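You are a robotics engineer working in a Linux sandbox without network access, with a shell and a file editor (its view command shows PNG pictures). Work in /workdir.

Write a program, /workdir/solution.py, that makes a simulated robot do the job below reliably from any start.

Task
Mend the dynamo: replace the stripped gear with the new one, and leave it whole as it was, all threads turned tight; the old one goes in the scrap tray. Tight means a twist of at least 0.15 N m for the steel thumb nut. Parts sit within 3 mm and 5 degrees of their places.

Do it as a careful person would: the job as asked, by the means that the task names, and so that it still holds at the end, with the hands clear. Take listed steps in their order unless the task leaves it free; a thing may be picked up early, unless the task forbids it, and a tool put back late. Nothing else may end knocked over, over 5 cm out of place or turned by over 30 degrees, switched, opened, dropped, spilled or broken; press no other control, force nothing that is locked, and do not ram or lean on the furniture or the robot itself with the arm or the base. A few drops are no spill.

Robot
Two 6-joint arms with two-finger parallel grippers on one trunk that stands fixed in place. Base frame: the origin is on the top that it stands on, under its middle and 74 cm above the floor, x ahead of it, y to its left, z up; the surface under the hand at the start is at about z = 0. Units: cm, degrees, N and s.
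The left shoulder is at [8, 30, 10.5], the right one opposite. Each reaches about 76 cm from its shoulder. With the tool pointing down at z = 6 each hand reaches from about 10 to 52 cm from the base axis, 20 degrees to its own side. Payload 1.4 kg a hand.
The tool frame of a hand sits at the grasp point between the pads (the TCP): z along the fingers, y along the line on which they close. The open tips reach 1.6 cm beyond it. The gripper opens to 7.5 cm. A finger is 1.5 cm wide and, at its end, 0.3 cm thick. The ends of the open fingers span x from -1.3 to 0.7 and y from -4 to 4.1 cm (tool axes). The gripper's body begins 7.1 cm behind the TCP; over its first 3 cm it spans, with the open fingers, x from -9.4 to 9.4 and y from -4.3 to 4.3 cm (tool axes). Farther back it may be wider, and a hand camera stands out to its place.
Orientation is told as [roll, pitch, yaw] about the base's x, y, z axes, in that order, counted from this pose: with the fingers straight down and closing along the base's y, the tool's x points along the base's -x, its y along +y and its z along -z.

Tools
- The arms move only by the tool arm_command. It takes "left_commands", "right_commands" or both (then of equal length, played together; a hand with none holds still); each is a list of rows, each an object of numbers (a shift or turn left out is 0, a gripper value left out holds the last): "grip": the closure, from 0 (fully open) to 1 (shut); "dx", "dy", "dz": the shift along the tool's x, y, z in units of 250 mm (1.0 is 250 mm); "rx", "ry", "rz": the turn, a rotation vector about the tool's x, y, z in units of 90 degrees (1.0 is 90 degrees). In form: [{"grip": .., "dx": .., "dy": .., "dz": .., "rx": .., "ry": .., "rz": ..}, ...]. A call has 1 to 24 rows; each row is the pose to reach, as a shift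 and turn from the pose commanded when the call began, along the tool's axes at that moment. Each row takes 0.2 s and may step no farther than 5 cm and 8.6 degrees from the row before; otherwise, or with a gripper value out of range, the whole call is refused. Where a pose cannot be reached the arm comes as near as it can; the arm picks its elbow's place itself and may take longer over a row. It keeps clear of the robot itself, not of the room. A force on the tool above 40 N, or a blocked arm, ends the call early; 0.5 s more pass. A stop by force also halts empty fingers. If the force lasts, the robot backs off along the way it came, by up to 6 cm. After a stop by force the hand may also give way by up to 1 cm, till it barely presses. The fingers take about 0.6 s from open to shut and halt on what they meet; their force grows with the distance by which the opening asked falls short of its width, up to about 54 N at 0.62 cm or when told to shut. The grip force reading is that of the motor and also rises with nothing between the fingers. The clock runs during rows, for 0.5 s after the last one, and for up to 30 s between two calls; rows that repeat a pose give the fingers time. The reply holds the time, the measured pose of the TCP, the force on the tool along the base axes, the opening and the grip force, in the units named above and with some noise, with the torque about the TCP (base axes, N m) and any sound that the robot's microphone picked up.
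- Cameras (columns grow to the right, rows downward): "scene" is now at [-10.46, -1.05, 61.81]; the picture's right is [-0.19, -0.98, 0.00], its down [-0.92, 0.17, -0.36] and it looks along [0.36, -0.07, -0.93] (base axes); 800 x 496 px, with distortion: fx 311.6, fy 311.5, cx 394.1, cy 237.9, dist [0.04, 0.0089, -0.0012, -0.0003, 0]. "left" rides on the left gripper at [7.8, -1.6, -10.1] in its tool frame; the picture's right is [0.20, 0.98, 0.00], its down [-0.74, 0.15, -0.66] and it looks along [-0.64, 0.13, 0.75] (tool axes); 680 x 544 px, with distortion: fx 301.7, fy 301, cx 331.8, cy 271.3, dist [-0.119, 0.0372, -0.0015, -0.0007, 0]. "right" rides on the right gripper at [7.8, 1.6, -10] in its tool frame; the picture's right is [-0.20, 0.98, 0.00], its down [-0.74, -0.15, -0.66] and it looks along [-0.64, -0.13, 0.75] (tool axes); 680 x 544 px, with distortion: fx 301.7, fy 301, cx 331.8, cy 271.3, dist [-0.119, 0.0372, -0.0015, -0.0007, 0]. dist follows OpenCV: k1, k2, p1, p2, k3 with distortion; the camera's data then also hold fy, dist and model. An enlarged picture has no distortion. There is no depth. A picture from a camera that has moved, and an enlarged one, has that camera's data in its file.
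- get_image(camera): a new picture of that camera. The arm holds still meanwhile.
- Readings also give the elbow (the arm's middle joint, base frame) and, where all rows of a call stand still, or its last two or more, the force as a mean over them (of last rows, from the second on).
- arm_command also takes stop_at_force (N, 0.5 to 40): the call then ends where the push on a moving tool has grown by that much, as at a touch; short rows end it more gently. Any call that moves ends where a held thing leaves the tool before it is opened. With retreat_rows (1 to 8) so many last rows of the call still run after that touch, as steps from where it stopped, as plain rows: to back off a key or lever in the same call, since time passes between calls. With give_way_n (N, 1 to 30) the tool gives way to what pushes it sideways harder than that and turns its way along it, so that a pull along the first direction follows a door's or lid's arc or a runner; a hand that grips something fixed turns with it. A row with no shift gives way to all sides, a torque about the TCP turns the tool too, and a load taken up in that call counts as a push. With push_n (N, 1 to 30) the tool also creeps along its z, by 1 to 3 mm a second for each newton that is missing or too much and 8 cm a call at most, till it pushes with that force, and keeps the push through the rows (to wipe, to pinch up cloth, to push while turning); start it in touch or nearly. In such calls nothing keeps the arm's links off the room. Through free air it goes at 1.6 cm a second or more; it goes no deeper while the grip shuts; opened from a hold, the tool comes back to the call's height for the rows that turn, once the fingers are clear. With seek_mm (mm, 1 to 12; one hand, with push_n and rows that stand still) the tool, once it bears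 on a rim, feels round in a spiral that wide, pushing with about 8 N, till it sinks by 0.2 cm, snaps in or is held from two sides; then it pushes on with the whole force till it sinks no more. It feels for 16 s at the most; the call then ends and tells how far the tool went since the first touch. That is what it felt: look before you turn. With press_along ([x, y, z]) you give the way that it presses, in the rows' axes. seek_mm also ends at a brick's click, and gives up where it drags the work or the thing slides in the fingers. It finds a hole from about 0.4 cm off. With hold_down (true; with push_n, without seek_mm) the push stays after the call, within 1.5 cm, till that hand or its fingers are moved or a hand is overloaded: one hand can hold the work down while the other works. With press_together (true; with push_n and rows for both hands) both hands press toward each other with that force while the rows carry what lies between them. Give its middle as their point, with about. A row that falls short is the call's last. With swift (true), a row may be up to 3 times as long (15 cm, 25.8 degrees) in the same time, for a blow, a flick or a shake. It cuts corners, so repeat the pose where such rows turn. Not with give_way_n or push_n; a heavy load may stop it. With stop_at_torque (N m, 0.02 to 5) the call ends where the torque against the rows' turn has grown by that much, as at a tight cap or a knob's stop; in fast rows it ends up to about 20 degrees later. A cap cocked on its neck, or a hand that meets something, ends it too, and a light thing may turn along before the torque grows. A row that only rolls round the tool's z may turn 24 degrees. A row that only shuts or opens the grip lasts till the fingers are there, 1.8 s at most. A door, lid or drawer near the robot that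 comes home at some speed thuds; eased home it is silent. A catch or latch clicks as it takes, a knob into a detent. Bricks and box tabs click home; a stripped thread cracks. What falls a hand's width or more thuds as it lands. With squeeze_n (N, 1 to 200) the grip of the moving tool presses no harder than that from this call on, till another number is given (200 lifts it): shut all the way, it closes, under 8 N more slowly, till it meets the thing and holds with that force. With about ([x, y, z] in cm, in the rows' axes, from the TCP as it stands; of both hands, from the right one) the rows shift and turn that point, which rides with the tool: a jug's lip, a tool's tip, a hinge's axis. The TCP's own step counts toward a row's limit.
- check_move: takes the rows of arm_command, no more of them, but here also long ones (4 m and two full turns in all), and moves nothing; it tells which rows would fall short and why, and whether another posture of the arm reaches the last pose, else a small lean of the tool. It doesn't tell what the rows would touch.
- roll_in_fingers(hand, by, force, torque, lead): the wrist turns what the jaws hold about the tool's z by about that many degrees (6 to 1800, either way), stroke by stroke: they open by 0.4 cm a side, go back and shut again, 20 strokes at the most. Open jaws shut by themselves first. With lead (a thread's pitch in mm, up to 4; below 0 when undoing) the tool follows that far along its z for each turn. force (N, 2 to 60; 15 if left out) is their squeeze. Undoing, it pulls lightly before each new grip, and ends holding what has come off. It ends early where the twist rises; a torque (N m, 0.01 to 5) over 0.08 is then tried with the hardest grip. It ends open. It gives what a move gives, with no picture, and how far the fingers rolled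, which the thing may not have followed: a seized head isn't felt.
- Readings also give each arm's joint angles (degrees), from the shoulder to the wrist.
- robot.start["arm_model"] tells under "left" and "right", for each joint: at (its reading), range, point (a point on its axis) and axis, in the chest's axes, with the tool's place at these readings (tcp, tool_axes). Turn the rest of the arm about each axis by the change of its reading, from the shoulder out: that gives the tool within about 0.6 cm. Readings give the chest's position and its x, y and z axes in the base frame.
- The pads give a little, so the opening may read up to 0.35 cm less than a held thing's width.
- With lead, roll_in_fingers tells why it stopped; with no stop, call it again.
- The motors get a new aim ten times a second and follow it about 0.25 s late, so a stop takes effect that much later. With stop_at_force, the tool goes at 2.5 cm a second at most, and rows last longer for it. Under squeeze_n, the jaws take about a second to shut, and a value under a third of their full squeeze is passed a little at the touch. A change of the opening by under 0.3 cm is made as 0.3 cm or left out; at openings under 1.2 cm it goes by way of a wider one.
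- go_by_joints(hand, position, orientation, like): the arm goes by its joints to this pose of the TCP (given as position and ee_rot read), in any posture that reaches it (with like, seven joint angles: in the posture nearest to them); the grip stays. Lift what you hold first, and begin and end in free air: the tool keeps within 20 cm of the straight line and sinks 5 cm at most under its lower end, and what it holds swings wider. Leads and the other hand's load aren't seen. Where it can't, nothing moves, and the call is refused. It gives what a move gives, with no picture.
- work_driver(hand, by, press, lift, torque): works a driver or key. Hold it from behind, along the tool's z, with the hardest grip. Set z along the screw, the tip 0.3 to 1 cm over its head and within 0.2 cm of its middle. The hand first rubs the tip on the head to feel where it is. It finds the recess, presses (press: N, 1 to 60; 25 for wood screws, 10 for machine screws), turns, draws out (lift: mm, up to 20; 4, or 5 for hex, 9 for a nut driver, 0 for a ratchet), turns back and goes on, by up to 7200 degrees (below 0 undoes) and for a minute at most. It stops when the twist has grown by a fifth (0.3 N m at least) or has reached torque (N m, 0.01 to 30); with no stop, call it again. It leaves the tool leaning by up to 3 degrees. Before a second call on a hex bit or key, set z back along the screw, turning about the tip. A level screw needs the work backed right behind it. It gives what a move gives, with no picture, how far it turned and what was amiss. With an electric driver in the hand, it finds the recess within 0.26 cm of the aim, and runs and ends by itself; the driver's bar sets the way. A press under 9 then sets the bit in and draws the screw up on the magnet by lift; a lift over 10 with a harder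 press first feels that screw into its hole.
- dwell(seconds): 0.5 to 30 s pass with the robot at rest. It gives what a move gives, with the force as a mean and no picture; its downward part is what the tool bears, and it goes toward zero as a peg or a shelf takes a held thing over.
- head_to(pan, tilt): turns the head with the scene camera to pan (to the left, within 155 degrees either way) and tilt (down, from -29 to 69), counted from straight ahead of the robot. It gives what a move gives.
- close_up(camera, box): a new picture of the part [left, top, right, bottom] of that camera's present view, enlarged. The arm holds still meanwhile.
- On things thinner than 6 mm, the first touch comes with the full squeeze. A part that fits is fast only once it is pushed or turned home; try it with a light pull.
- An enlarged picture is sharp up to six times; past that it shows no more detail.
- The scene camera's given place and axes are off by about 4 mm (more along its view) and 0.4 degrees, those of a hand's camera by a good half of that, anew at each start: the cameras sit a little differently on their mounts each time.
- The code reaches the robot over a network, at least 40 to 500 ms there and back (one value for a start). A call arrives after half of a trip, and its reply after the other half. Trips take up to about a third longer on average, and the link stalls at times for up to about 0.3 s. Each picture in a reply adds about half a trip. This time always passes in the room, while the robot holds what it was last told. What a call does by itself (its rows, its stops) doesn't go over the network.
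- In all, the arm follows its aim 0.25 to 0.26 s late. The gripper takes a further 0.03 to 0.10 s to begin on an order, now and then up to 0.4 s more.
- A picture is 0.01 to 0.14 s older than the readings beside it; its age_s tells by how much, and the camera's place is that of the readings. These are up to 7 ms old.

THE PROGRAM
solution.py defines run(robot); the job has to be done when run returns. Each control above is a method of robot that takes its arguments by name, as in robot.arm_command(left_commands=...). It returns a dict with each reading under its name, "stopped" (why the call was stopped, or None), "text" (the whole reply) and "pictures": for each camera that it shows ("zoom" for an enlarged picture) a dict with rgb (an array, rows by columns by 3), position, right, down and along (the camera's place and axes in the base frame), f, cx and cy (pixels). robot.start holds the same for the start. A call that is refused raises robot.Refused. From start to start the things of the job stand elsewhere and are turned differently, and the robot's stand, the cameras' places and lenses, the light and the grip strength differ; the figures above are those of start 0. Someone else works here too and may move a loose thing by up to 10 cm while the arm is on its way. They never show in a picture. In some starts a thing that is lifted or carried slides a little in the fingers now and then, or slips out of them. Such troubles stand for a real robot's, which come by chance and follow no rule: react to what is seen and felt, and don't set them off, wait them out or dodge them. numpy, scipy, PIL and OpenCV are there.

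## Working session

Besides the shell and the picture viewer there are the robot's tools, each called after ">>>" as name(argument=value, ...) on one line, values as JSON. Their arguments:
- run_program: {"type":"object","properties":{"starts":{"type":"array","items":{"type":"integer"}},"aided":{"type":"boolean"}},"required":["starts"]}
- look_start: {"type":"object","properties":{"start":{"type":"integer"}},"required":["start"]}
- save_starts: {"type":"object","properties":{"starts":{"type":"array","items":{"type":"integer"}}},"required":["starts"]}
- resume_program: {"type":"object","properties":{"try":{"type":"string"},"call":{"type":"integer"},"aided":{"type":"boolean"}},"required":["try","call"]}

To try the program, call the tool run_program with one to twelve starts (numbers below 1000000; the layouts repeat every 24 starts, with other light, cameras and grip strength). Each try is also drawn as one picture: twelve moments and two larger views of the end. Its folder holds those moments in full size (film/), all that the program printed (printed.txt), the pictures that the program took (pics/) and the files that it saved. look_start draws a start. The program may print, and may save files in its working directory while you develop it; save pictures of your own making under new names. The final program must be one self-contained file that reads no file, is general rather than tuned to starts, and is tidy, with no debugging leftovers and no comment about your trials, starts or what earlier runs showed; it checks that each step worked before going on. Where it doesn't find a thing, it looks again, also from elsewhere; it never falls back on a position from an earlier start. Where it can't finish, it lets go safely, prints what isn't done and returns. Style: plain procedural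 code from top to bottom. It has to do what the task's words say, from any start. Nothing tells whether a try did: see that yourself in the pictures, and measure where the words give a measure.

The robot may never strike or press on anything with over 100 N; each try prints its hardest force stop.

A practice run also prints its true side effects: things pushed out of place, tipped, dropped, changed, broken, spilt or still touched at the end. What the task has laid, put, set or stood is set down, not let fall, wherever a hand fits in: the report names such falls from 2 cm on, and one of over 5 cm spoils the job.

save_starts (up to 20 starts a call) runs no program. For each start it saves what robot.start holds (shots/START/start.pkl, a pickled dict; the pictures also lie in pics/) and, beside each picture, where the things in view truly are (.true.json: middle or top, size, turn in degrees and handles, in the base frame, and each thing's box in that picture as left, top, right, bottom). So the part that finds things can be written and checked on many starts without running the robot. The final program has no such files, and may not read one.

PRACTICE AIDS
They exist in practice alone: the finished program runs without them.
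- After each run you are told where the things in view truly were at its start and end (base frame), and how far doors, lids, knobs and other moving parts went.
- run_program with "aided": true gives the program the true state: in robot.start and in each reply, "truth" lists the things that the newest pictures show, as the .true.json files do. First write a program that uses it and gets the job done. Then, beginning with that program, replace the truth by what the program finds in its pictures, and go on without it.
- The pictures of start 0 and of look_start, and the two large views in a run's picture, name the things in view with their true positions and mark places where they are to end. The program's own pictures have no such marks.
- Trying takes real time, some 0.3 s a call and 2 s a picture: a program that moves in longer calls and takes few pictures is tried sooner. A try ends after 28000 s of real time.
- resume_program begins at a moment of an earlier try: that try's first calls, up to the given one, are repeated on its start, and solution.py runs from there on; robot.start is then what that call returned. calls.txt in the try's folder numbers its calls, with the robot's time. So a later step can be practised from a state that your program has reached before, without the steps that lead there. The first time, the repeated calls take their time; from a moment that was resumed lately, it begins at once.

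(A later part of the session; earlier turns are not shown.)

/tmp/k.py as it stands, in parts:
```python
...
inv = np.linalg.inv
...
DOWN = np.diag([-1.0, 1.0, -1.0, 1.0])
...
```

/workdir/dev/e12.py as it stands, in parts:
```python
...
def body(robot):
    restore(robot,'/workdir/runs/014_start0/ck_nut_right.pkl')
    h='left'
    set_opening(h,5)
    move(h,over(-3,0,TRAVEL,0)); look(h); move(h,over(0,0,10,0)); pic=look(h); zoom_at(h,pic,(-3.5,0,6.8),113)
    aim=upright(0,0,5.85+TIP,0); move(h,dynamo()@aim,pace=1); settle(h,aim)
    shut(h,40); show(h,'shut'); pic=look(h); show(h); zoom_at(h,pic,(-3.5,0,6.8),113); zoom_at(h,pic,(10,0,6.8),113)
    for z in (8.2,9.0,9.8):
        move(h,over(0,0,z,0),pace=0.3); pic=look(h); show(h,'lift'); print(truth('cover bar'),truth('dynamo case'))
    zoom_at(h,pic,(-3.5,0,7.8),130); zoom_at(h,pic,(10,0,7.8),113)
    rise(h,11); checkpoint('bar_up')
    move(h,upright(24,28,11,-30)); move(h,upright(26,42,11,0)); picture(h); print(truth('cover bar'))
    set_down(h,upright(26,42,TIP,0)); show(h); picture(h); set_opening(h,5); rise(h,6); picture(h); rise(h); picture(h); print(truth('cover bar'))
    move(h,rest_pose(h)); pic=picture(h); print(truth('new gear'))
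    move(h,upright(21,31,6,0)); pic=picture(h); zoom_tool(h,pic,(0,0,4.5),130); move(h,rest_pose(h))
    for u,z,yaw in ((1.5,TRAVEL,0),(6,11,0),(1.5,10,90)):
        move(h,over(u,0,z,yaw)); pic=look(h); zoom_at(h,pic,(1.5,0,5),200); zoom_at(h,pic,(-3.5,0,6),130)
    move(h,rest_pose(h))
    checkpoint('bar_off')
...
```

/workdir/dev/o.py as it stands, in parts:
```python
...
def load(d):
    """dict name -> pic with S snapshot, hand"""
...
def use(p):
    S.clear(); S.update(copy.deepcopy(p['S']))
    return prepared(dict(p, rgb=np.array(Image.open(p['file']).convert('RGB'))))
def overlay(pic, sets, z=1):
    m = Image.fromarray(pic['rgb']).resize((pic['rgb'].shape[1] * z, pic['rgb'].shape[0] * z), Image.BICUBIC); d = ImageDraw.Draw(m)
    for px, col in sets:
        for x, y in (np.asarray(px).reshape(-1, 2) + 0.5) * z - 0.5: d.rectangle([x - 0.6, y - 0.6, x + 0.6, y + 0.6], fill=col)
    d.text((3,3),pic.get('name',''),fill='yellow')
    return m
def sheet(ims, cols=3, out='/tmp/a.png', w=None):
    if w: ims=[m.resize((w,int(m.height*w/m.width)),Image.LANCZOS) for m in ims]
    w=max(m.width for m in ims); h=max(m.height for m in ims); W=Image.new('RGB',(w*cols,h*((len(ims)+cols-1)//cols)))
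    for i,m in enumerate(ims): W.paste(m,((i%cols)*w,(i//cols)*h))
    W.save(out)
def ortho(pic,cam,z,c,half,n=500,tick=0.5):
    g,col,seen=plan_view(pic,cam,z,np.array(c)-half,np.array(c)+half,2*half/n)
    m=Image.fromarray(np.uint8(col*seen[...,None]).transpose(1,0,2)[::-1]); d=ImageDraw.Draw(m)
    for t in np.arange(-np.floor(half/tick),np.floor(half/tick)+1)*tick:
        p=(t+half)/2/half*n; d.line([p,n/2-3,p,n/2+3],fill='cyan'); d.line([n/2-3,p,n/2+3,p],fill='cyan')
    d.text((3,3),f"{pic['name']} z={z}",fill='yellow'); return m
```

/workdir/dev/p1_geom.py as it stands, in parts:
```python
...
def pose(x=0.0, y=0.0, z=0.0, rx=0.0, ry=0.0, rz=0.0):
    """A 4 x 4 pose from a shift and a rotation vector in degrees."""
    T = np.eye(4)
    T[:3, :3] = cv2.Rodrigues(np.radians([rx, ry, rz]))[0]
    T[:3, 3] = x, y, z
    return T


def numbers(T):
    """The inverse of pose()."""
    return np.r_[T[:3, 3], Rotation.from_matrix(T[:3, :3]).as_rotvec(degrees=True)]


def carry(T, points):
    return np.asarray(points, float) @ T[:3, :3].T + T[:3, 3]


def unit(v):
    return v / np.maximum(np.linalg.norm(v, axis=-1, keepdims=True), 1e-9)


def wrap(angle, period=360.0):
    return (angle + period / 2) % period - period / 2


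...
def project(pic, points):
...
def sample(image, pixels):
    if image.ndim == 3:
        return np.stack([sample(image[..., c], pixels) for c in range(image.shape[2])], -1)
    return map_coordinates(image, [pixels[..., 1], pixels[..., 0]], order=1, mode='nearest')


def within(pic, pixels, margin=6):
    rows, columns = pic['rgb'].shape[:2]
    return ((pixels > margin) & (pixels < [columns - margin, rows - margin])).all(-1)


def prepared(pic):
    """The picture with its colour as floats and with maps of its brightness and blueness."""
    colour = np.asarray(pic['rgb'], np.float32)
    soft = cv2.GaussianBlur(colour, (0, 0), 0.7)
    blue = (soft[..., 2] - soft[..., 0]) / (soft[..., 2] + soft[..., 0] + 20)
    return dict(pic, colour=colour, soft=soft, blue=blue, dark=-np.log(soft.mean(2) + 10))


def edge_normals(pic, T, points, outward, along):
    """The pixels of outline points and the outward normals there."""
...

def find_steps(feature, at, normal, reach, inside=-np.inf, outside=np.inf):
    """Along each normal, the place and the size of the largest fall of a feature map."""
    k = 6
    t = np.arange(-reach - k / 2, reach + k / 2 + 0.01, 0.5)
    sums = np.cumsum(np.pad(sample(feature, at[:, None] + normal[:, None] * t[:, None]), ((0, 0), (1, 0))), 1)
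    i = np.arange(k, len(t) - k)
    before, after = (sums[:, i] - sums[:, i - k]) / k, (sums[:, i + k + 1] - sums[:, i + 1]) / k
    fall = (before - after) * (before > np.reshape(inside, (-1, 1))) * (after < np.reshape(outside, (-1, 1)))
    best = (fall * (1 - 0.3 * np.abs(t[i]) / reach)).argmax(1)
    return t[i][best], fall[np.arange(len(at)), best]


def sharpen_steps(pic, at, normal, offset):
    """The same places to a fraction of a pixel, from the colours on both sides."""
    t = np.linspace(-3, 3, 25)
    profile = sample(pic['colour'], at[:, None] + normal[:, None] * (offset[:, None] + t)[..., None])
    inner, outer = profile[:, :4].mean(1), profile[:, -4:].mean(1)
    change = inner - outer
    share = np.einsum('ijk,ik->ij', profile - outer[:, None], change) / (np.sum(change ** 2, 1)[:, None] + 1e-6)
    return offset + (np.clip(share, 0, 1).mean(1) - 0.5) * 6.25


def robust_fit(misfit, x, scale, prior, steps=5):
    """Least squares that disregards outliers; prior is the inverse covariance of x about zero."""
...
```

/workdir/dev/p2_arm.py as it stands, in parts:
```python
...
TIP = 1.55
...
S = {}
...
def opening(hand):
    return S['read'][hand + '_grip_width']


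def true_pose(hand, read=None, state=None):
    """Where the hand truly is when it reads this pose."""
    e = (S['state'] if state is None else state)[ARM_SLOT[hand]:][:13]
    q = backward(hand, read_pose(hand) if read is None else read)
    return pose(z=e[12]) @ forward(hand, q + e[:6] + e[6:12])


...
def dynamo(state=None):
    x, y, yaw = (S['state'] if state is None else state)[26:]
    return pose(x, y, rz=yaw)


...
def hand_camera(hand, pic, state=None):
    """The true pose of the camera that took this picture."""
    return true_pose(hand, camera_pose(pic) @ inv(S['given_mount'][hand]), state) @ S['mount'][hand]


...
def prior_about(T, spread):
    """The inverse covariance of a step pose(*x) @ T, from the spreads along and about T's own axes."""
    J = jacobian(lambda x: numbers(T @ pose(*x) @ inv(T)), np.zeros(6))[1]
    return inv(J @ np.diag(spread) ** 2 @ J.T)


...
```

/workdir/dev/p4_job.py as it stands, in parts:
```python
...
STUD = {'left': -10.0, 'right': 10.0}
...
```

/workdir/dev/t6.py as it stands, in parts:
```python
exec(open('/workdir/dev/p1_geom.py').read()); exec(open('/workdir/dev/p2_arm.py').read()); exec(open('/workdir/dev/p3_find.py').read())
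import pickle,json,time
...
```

View /tmp/a.png

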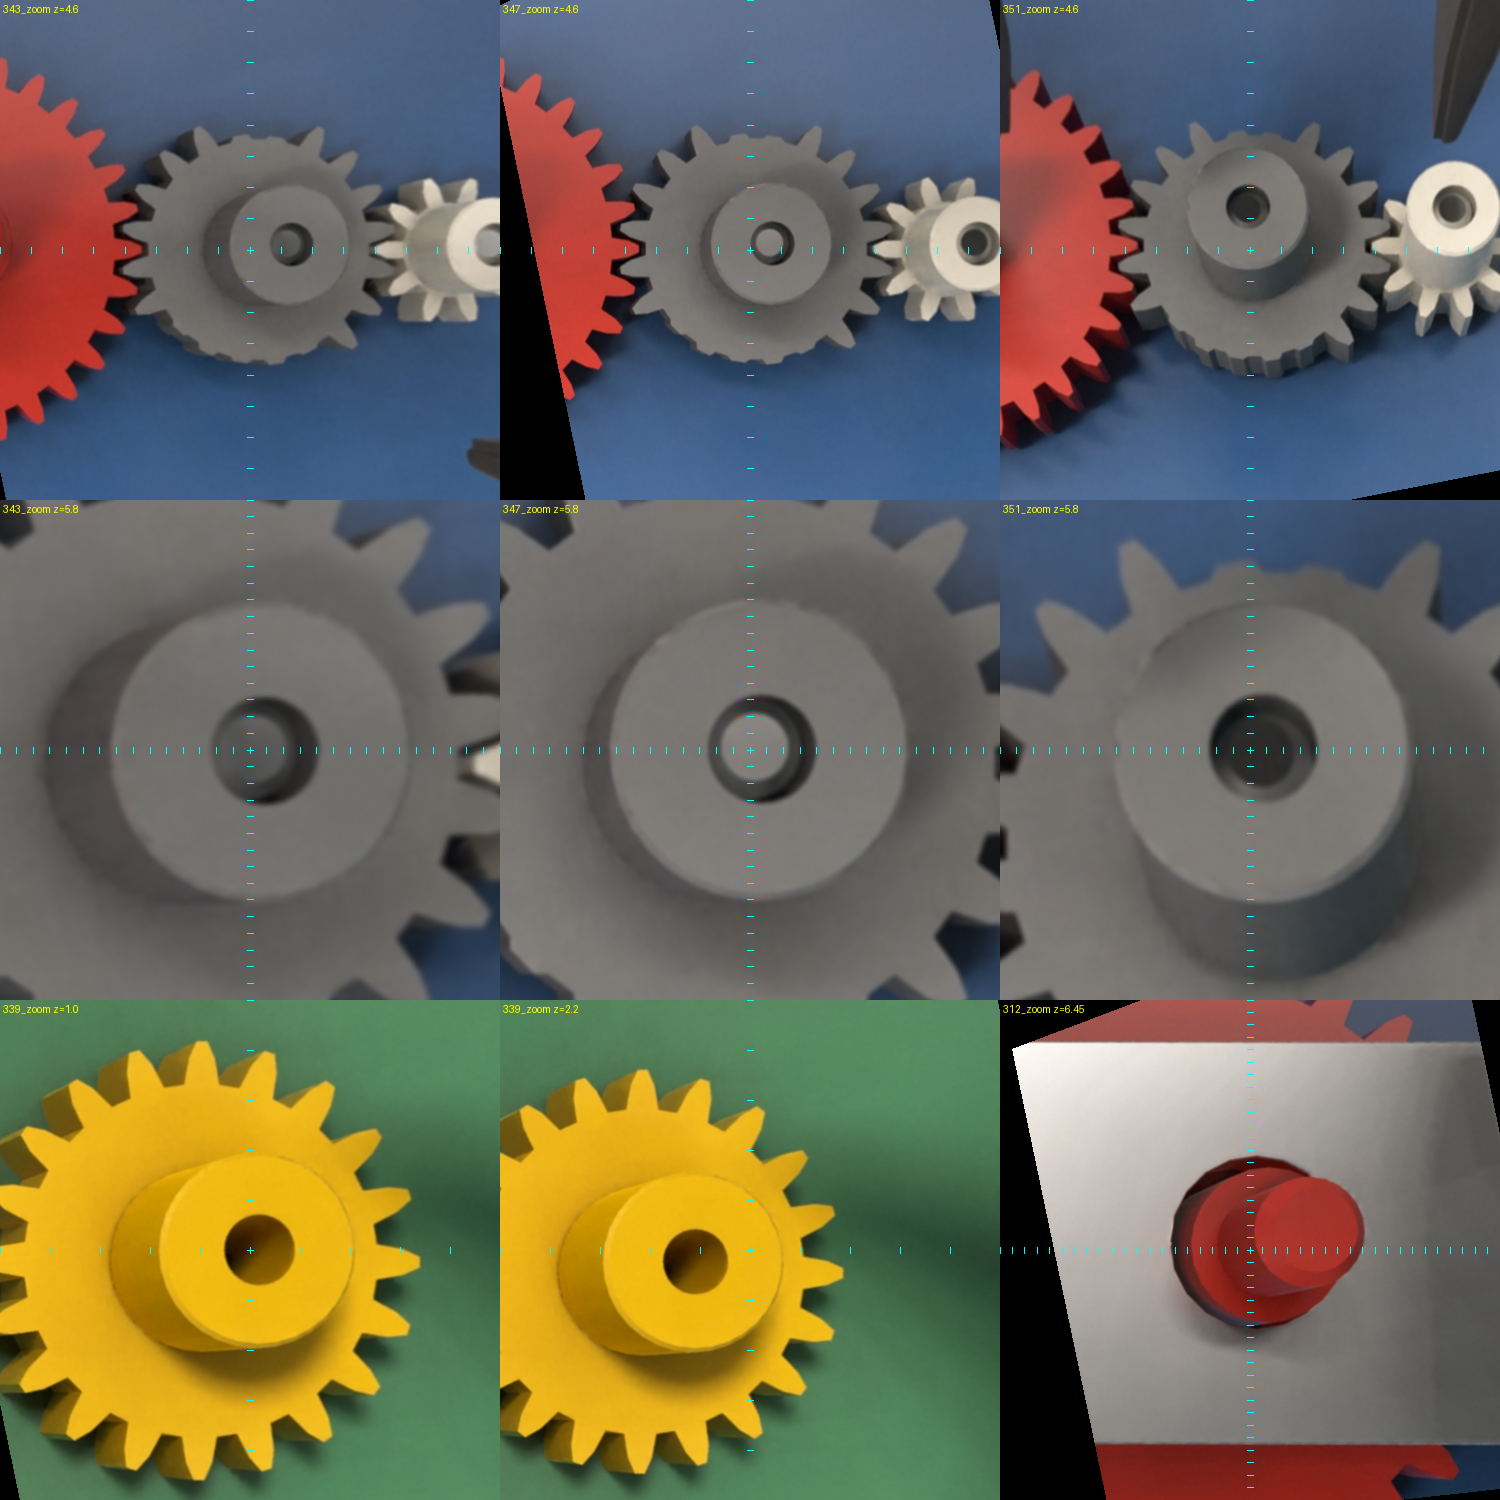

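```bash
cd /workdir/dev; cat > t7.py <<'E'
exec(open('/workdir/dev/o.py').read())
R=load('013_start0'); ims=[]
p=use(R['028_zoom']); cam=inv(dynamo())@hand_camera('left',p)
for z in (8.9,8.5,7.3): ims.append(ortho(p,cam,z,(-3.5,0),2.8))
R=load('014_start0'); print([n for n in R if 'zoom' in n])
for n in R:
  if 'zoom' in n:
    p=use(R[n]); h=p['hand']
    if S['read'][h+'_grip_width']<3:
        cam=DOWN@inv(true_pose(h))@hand_camera(h,p); ims.append(ortho(p,cam,-0.5,(0,0),1.8,tick=0.1))
    else:
        cam=inv(dynamo())@hand_camera(h,p); ims.append(ortho(p,cam,5.25,(STUD[h],3.7),1.8,tick=0.1))
R=load('013_start0'); p=use(R['036_zoom']); h='left'; cam=DOWN@inv(true_pose(h))@hand_camera(h,p); ims.append(ortho(p,cam,0,(0,0),2.8)); ims.append(ortho(p,cam,-1.5,(0,0),2.8))
sheet(ims)
E
rm -f /tmp/a.png; python3 t7.py
```

```text
['137_zoom', '144_zoom', '288_zoom', '294_zoom']
```

View /tmp/a.png

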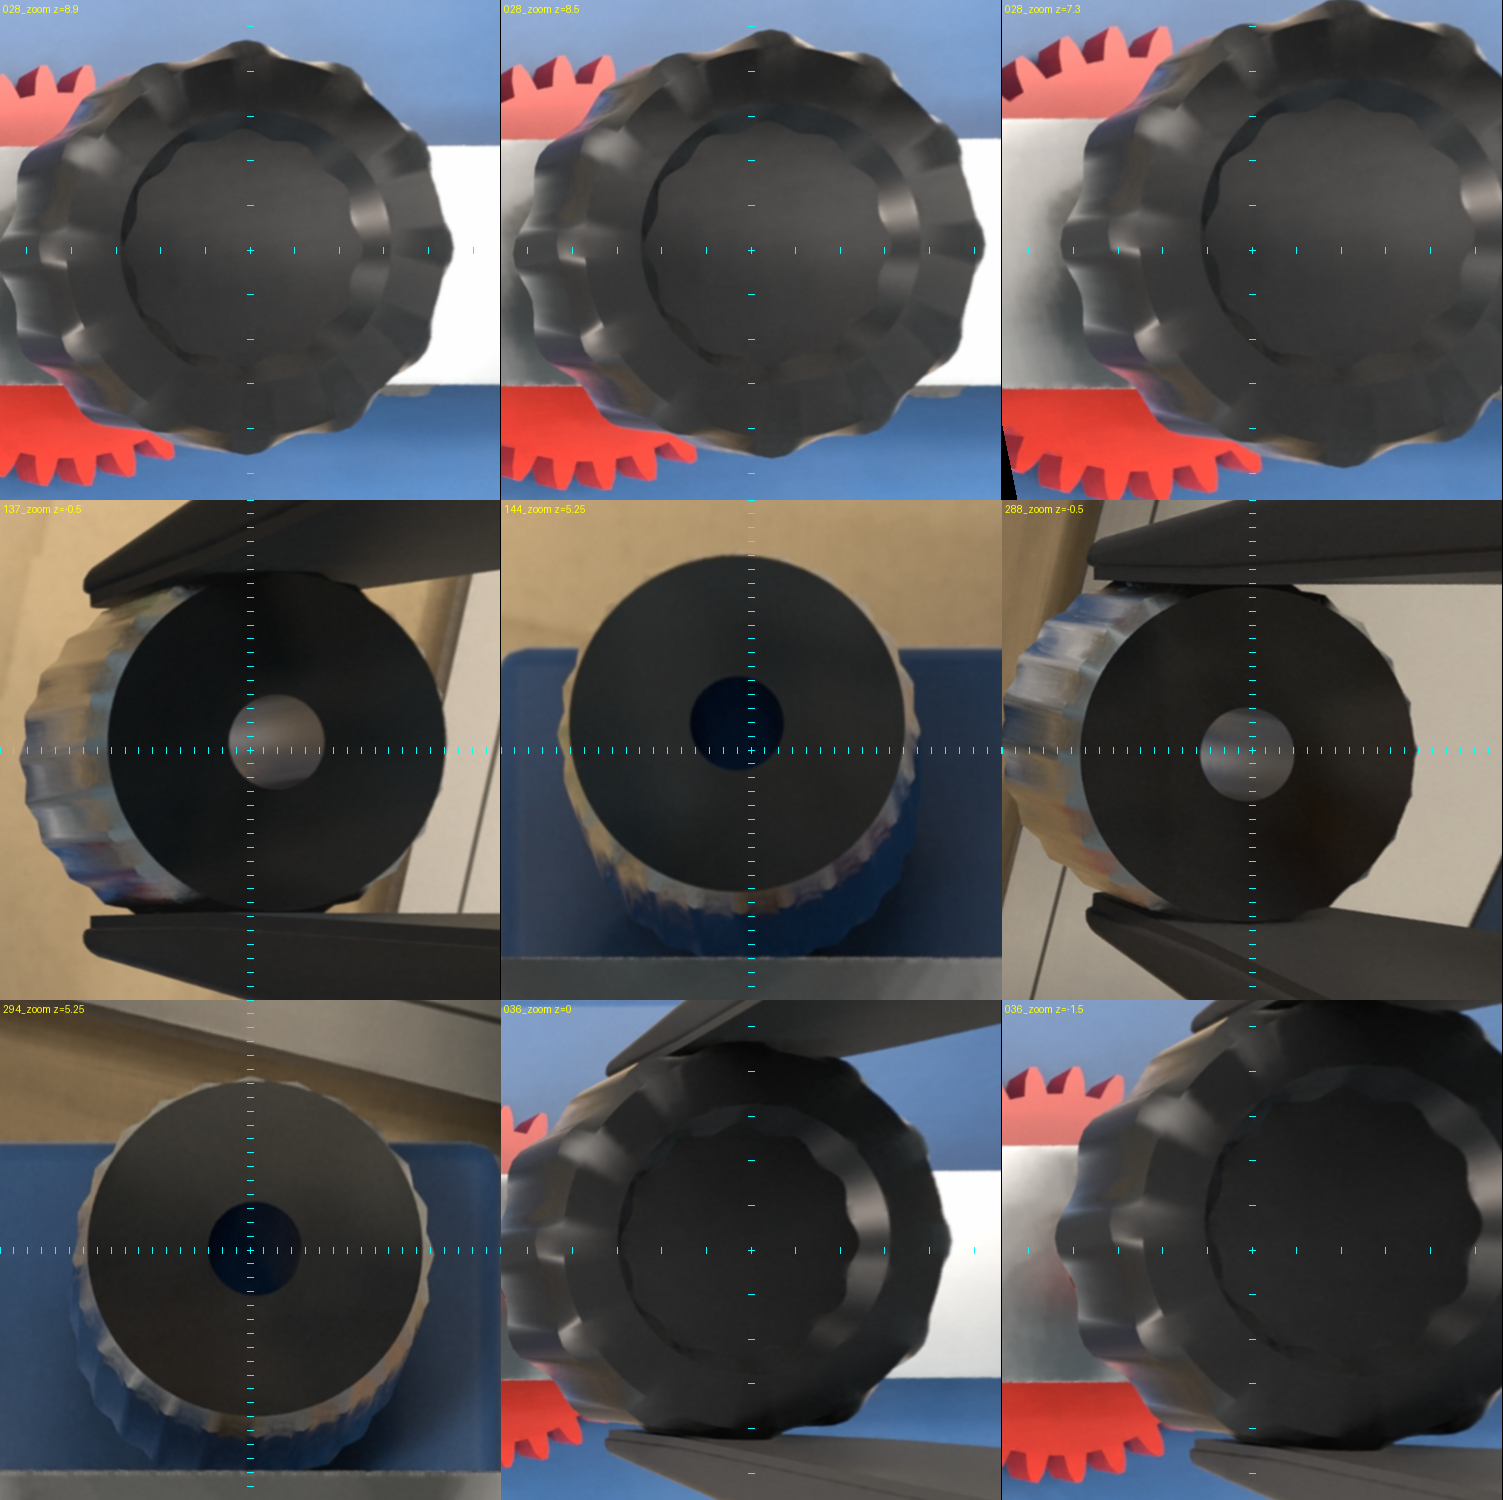

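```bash
cd /workdir/dev; python3 - <<'E'
s=open('p1_geom.py').read()
old=s[s.index('def find_steps'):s.index('def sharpen_steps')]
new='''def find_steps(feature, at, normal, reach, inside=-np.inf, outside=np.inf):
    """Along each normal, the place and the size of the largest fall of a map, or change of a colour."""
    k = 6
    t = np.arange(-reach - k / 2, reach + k / 2 + 0.01, 0.5)
    values = np.atleast_3d(sample(feature, at[:, None] + normal[:, None] * t[:, None]))
    sums = np.cumsum(np.pad(values, ((0, 0), (1, 0), (0, 0))), 1)
    i = np.arange(k, len(t) - k)
    before, after = (sums[:, i] - sums[:, i - k]) / k, (sums[:, i + k + 1] - sums[:, i + 1]) / k
    if feature.ndim == 3:
        fall = np.linalg.norm(before - after, axis=-1)
    else:
        before, after = before[..., 0], after[..., 0]
        fall = (before - after) * (before > np.reshape(inside, (-1, 1))) * (after < np.reshape(outside, (-1, 1)))
    best = (fall * (1 - 0.3 * np.abs(t[i]) / reach)).argmax(1)
    return t[i][best], fall[np.arange(len(at)), best]


'''
s=s.replace(old,new)
s=s.replace("return dict(pic, colour=colour, soft=soft, blue=blue, dark=-np.log(soft.mean(2) + 10))","return dict(pic, colour=colour, soft=soft, blue=blue, dark=-np.log(soft.mean(2) + 10), tone=np.log(soft + 25))")
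s+='''

def cogs(count, root, tip, root_angle=1.0, tip_angle=0.0, points=120):
    """The outline of a toothed wheel, with a tooth on its x axis."""
    a = (np.arange(points) + 0.5) * 360 / points
    r = np.interp(np.abs(wrap(a, 360 / count)), [tip_angle, root_angle], [tip, root])
    fine = a[:, None] + [-0.1, 0.1]
    slope = np.diff(np.interp(np.abs(wrap(fine, 360 / count)), [tip_angle, root_angle], [tip, root]))[:, 0] / np.radians(0.2)
    radial = np.stack([np.cos(np.radians(a)), np.sin(np.radians(a))], 1)
    return radial * r[:, None], unit(radial * r[:, None] - radial[:, ::-1] * [-1, 1] * slope[:, None])


def circle(radius, x=0.0, points=40):
    places, outward = cogs(1, radius, radius, points=points)
    return places + [x, 0], outward


def line(start, end, points):
    return np.linspace(start, end, points), np.tile(unit(np.subtract(end, start))[::-1] * [1, -1], (points, 1))


def shape(*walls):
    """Upright walls, each an outline with its lower and upper level, as rows of x, y, normal, low and high."""
    return np.vstack([np.c_[places, outward, np.tile([low, high], (len(places), 1))] for (places, outward), low, high in walls])


def wall_outline(walls, eye):
    """Points, outward normals and directions along the outline of such walls."""
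    facing = np.sum(walls[:, 2:4] * (eye[:2] - walls[:, :2]), 1) > 0
    zero = np.zeros(len(walls))
    return (np.c_[walls[:, :2], np.where(facing, walls[:, 4], walls[:, 5])], np.c_[walls[:, 2:4], zero],
            np.c_[-walls[:, 3], walls[:, 2], zero])
'''
open('p1_geom.py','w').write(s)
E
cat >> p3_find.py <<'E'


OUTLINES = {
    'nut': shape((circle(1.205, points=80), 1.45, 1.45), (circle(0.335), 1.45, 1.45)),
    'knob': shape((cogs(12, 2.16, 2.3, 10, 2, 144), 1.05, 2.1)),
    'new gear': shape((cogs(20, 1.77, 2.19, 6.2, 1.8, 240), 0, 0.6), (circle(0.325), 1.8, 1.8)),
    'bar': shape((line((-11, -1.6), (11, -1.6), 60), 0.5, 0.5), (line((11, 1.6), (-11, 1.6), 60), 0.5, 0.5),
                 (line((11.5, -1.4), (11.5, 1.4), 12), 0.5, 0.5), (line((-11.5, 1.4), (-11.5, -1.4), 12), 0.5, 0.5),
                 (circle(0.68, -3.5, 30), 0.5, 0.5), (circle(0.35, -10, 10), 0.5, 0.5), (circle(0.35, 10, 10), 0.5, 0.5))}


def edge_strength(pic, walls, T, shifts):
    """How much of an outline lies on edges of the picture, for a pose moved by each of many shifts along its own axes."""
    points, outward, along = wall_outline(walls, inv(T)[:3, 3])
    normal = edge_normals(pic, T, points, outward, along)[1]
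    at = project(pic, carry(T, points + shifts[:, None]))
    span = normal * max(1.5, 0.045 * pic['f'] / T[2, 3])
    change = np.linalg.norm(sample(pic['tone'], at + span) - sample(pic['tone'], at - span), axis=-1)
    return (np.minimum(change, 0.6) * within(pic, at)).mean(1)


def fit_outline(pic, name, guess, spread, shifts, turns=(0,)):
    """A thing's pose in the camera's frame, searched about a guess, and the share of its outline that fits."""
    walls = OUTLINES[name]
    shifts = np.stack(np.meshgrid(*shifts), -1).reshape(-1, 3)
    scores = [edge_strength(pic, walls, guess @ pose(rz=turn), carry(pose(rz=-turn), shifts)) for turn in turns]
    i, j = np.unravel_index(np.argmax(scores), np.shape(scores))
    guess = guess @ pose(rz=turns[i])
    x = numbers(guess @ pose(*carry(pose(rz=-turns[i]), shifts[j])) @ inv(guess))
    prior = prior_about(guess @ pose(rz=-turns[i]), spread)
    for reach in np.maximum(np.array([0.12, 0.06, 0.04]) * pic['f'] / guess[2, 3], 2.5):
        T = pose(*x) @ guess
        points, outward, along = wall_outline(walls, inv(T)[:3, 3])
        at, normal = edge_normals(pic, T, points, outward, along)
        offset, fall = find_steps(pic['tone'], at, normal, reach)
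        seen = at + normal * sharpen_steps(pic, at, normal, offset)[:, None]
        use = within(pic, seen) & (fall > 0.1)
        x, error, _ = robust_fit(lambda x: np.sum((project(pic, carry(pose(*x) @ guess, points)) - seen) * normal, 1)[use],
                                 x, reach / 3, prior)
    if 'DBG' in globals(): DBG.update(at=project(pic, carry(pose(*x) @ guess, points)), good=seen[use][np.abs(error) < reach / 2], bad=seen[use][np.abs(error) >= reach / 2])
    return pose(*x) @ guess, np.sum(np.abs(error) < reach / 2) / max(within(pic, at).sum(), 1)
E
cat > t8.py <<'E'
exec(open('/workdir/dev/o.py').read()); DBG={}
import time
ims=[]
def inhand(run,n,name,tips,turns=(0,),spread=(.3,.05,.3,.5,3,3)):
    p=use(load(run)[n]); h=p['hand']; cam=inv(true_pose(h))@hand_camera(h,p)
    nominal=DOWN@pose(z=-TIP-tips); t0=time.time()
    T,q=fit_outline(p,name,inv(cam)@nominal,spread,(np.arange(-.6,.61,.05),[0],np.arange(-.45,.31,.15)),turns)
    print(n,name,numbers(inv(nominal)@cam@T).round(2),round(q,2),round(time.time()-t0,2))
    ims.append(overlay(p,[(DBG['at'],'cyan'),(DBG['good'],'lime'),(DBG['bad'],'red')]))
inhand('014_start0','137_zoom','nut',0.4); inhand('014_start0','288_zoom','nut',0.4); inhand('010_start0','224_zoom','nut',0.4)
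inhand('013_start0','036_zoom','knob',0.65,(-10,0,10)); inhand('013_start0','039_zoom','knob',0.65,(-10,0,10)); inhand('013_start0','043_left','knob',0.65,(-10,0,10))
for n in ('311_left','319_left','325_left','328_left','317_left'): inhand('015_start0',n,'bar',-0.1,spread=(.3,.05,.3,.5,3,.5))
p=use(load('015_start0')['339_zoom']); cam=hand_camera('left',p); nominal=pose(20.5,30.9,0.4)
T,q=fit_outline(p,'new gear',inv(cam)@nominal,(.3,.3,.3,2,2,5),(np.arange(-.3,.31,.05),np.arange(-.3,.31,.05),[0]),np.arange(-9,9,3)); print(numbers(cam@T),q); ims.append(overlay(p,[(DBG['at'],'cyan'),(DBG['good'],'lime'),(DBG['bad'],'red')]))
sheet(ims,w=560)
E
rm -f /tmp/a.png; python3 t8.py
```

```text
137_zoom nut [ 0.01  0.03  0.21  0.22  0.82 -0.23] 0.92 0.02
288_zoom nut [-0.06 -0.03  0.02  0.03  0.24  0.09] 0.87 0.02
224_zoom nut [-0.07  0.13  0.38 -0.38  0.35 -0.23] 0.9 0.02
036_zoom knob [-0.17  0.07  0.21 -0.02 -0.79  0.2 ] 0.67 0.03
039_zoom knob [-0.17  0.09  0.21  0.06 -0.43  0.6 ] 0.71 0.04
043_left knob [ 0.04 -0.02  0.1   0.17 -1.92  0.45] 0.92 0.03
311_left bar [ 0.03  0.11  0.16 -0.02  0.19 -0.37] 0.87 0.02
319_left bar [ 0.03  0.12  0.18 -0.07  0.11 -0.32] 0.86 0.02
325_left bar [-0.09  0.09  0.19 -0.08 -0.46 -0.45] 0.75 0.02
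328_left bar [-0.08  0.06  0.18 -0.06 -0.35 -0.4 ] 0.84 0.03
317_left bar [-0.    0.1   0.15 -0.09  0.1  -0.3 ] 0.91 0.02
[20.47  30.882  0.434  0.247 -1.069 -0.39 ] 0.8195488721804511
```

View /tmp/a.png

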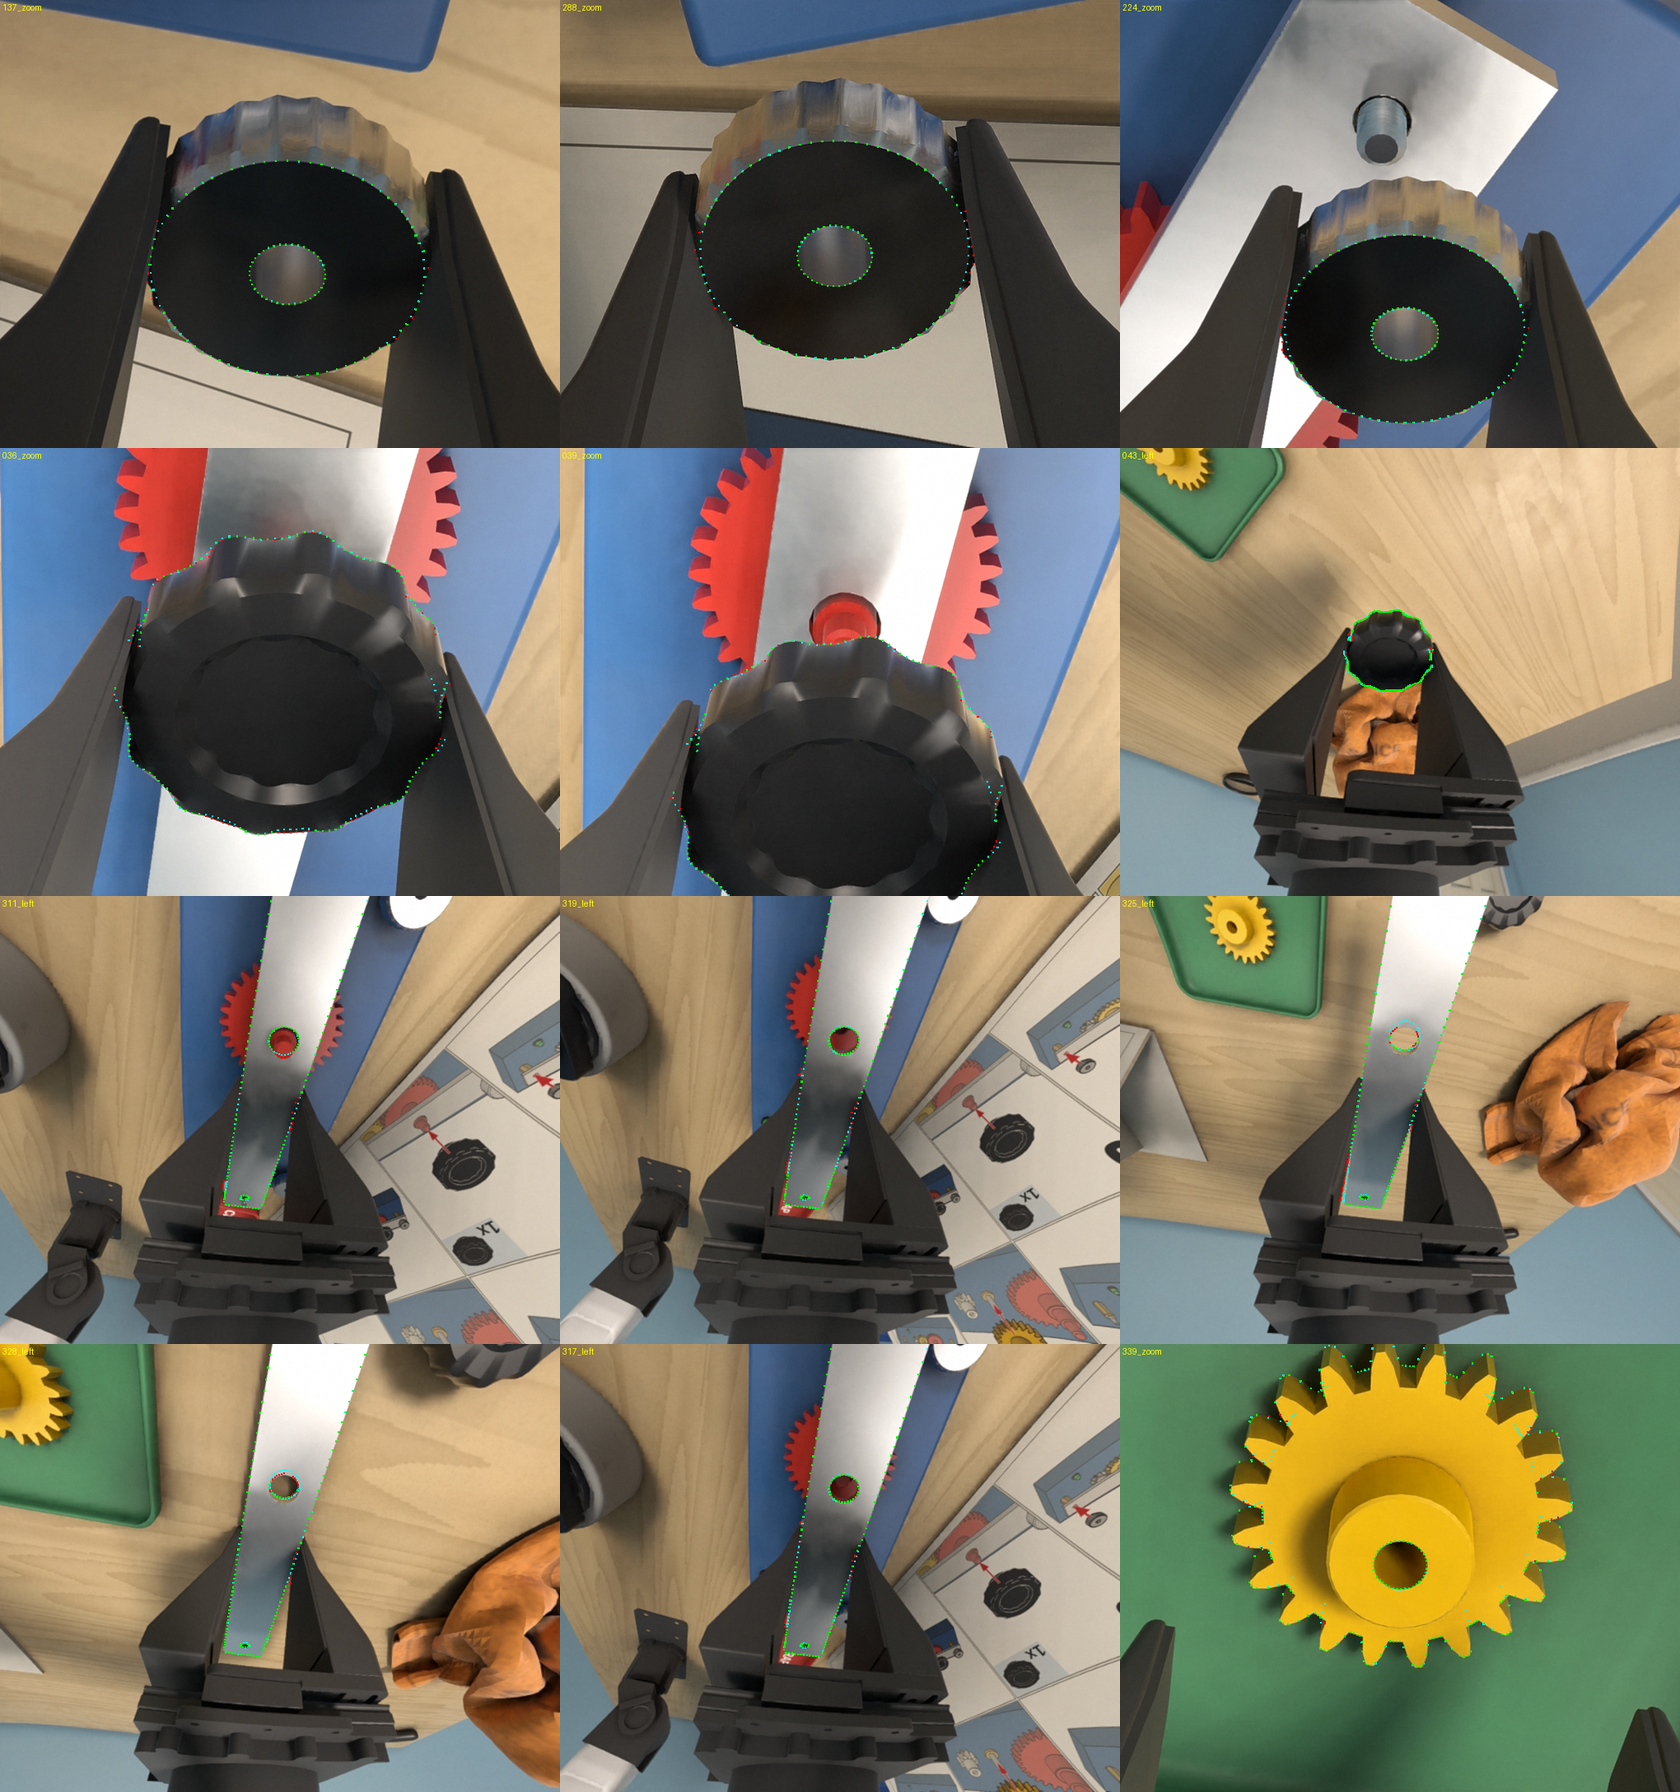

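```bash
cd /workdir/dev; cat > t7.py <<'E'
exec(open('/workdir/dev/o.py').read())
FINGER_HULL = np.array([[x, y, z] for z, xs, ys in ((1.6, (-0.6, 0.7), (0, 0.4)), (-4.2, (-6.6, 0.7), (0, 2.1)), (-7.5, (-9.4, -1.0), (0, 2.1))) for x in xs for y in ys])
BODY_HULL = np.array([[x, y, z] for x in (-9.4, -1.6) for y in (-5.2, 5.2) for z in (-5.9, -9)])
ims=[]
for run,n in (('013_start0','003_right'),('013_start0','016_left'),('015_start0','333_left'),('015_start0','325_left'),('014_start0','136_left'),('014_start0','287_right')):
    p=use(load(run)[n]); h=p['hand']; w=opening(h)
    m=np.zeros(p['rgb'].shape[:2],np.uint8)
    for hull in [(FINGER_HULL+[0,w/2,0])*[1,s,1] for s in (1,-1)]+[BODY_HULL]:
        px=project(p,carry(inv(S['mount'][h]),hull)); cv2.fillConvexPoly(m,cv2.convexHull(px.astype(np.int32)),1)
    rgb=p['rgb'].copy(); rgb[m>0]=rgb[m>0]*0.6+[100,0,0]
    ims.append(overlay(dict(p,rgb=rgb),[]))
sheet(ims,w=520)
E
rm -f /tmp/a.png; python3 t7.py
```

```text
(no output)
```

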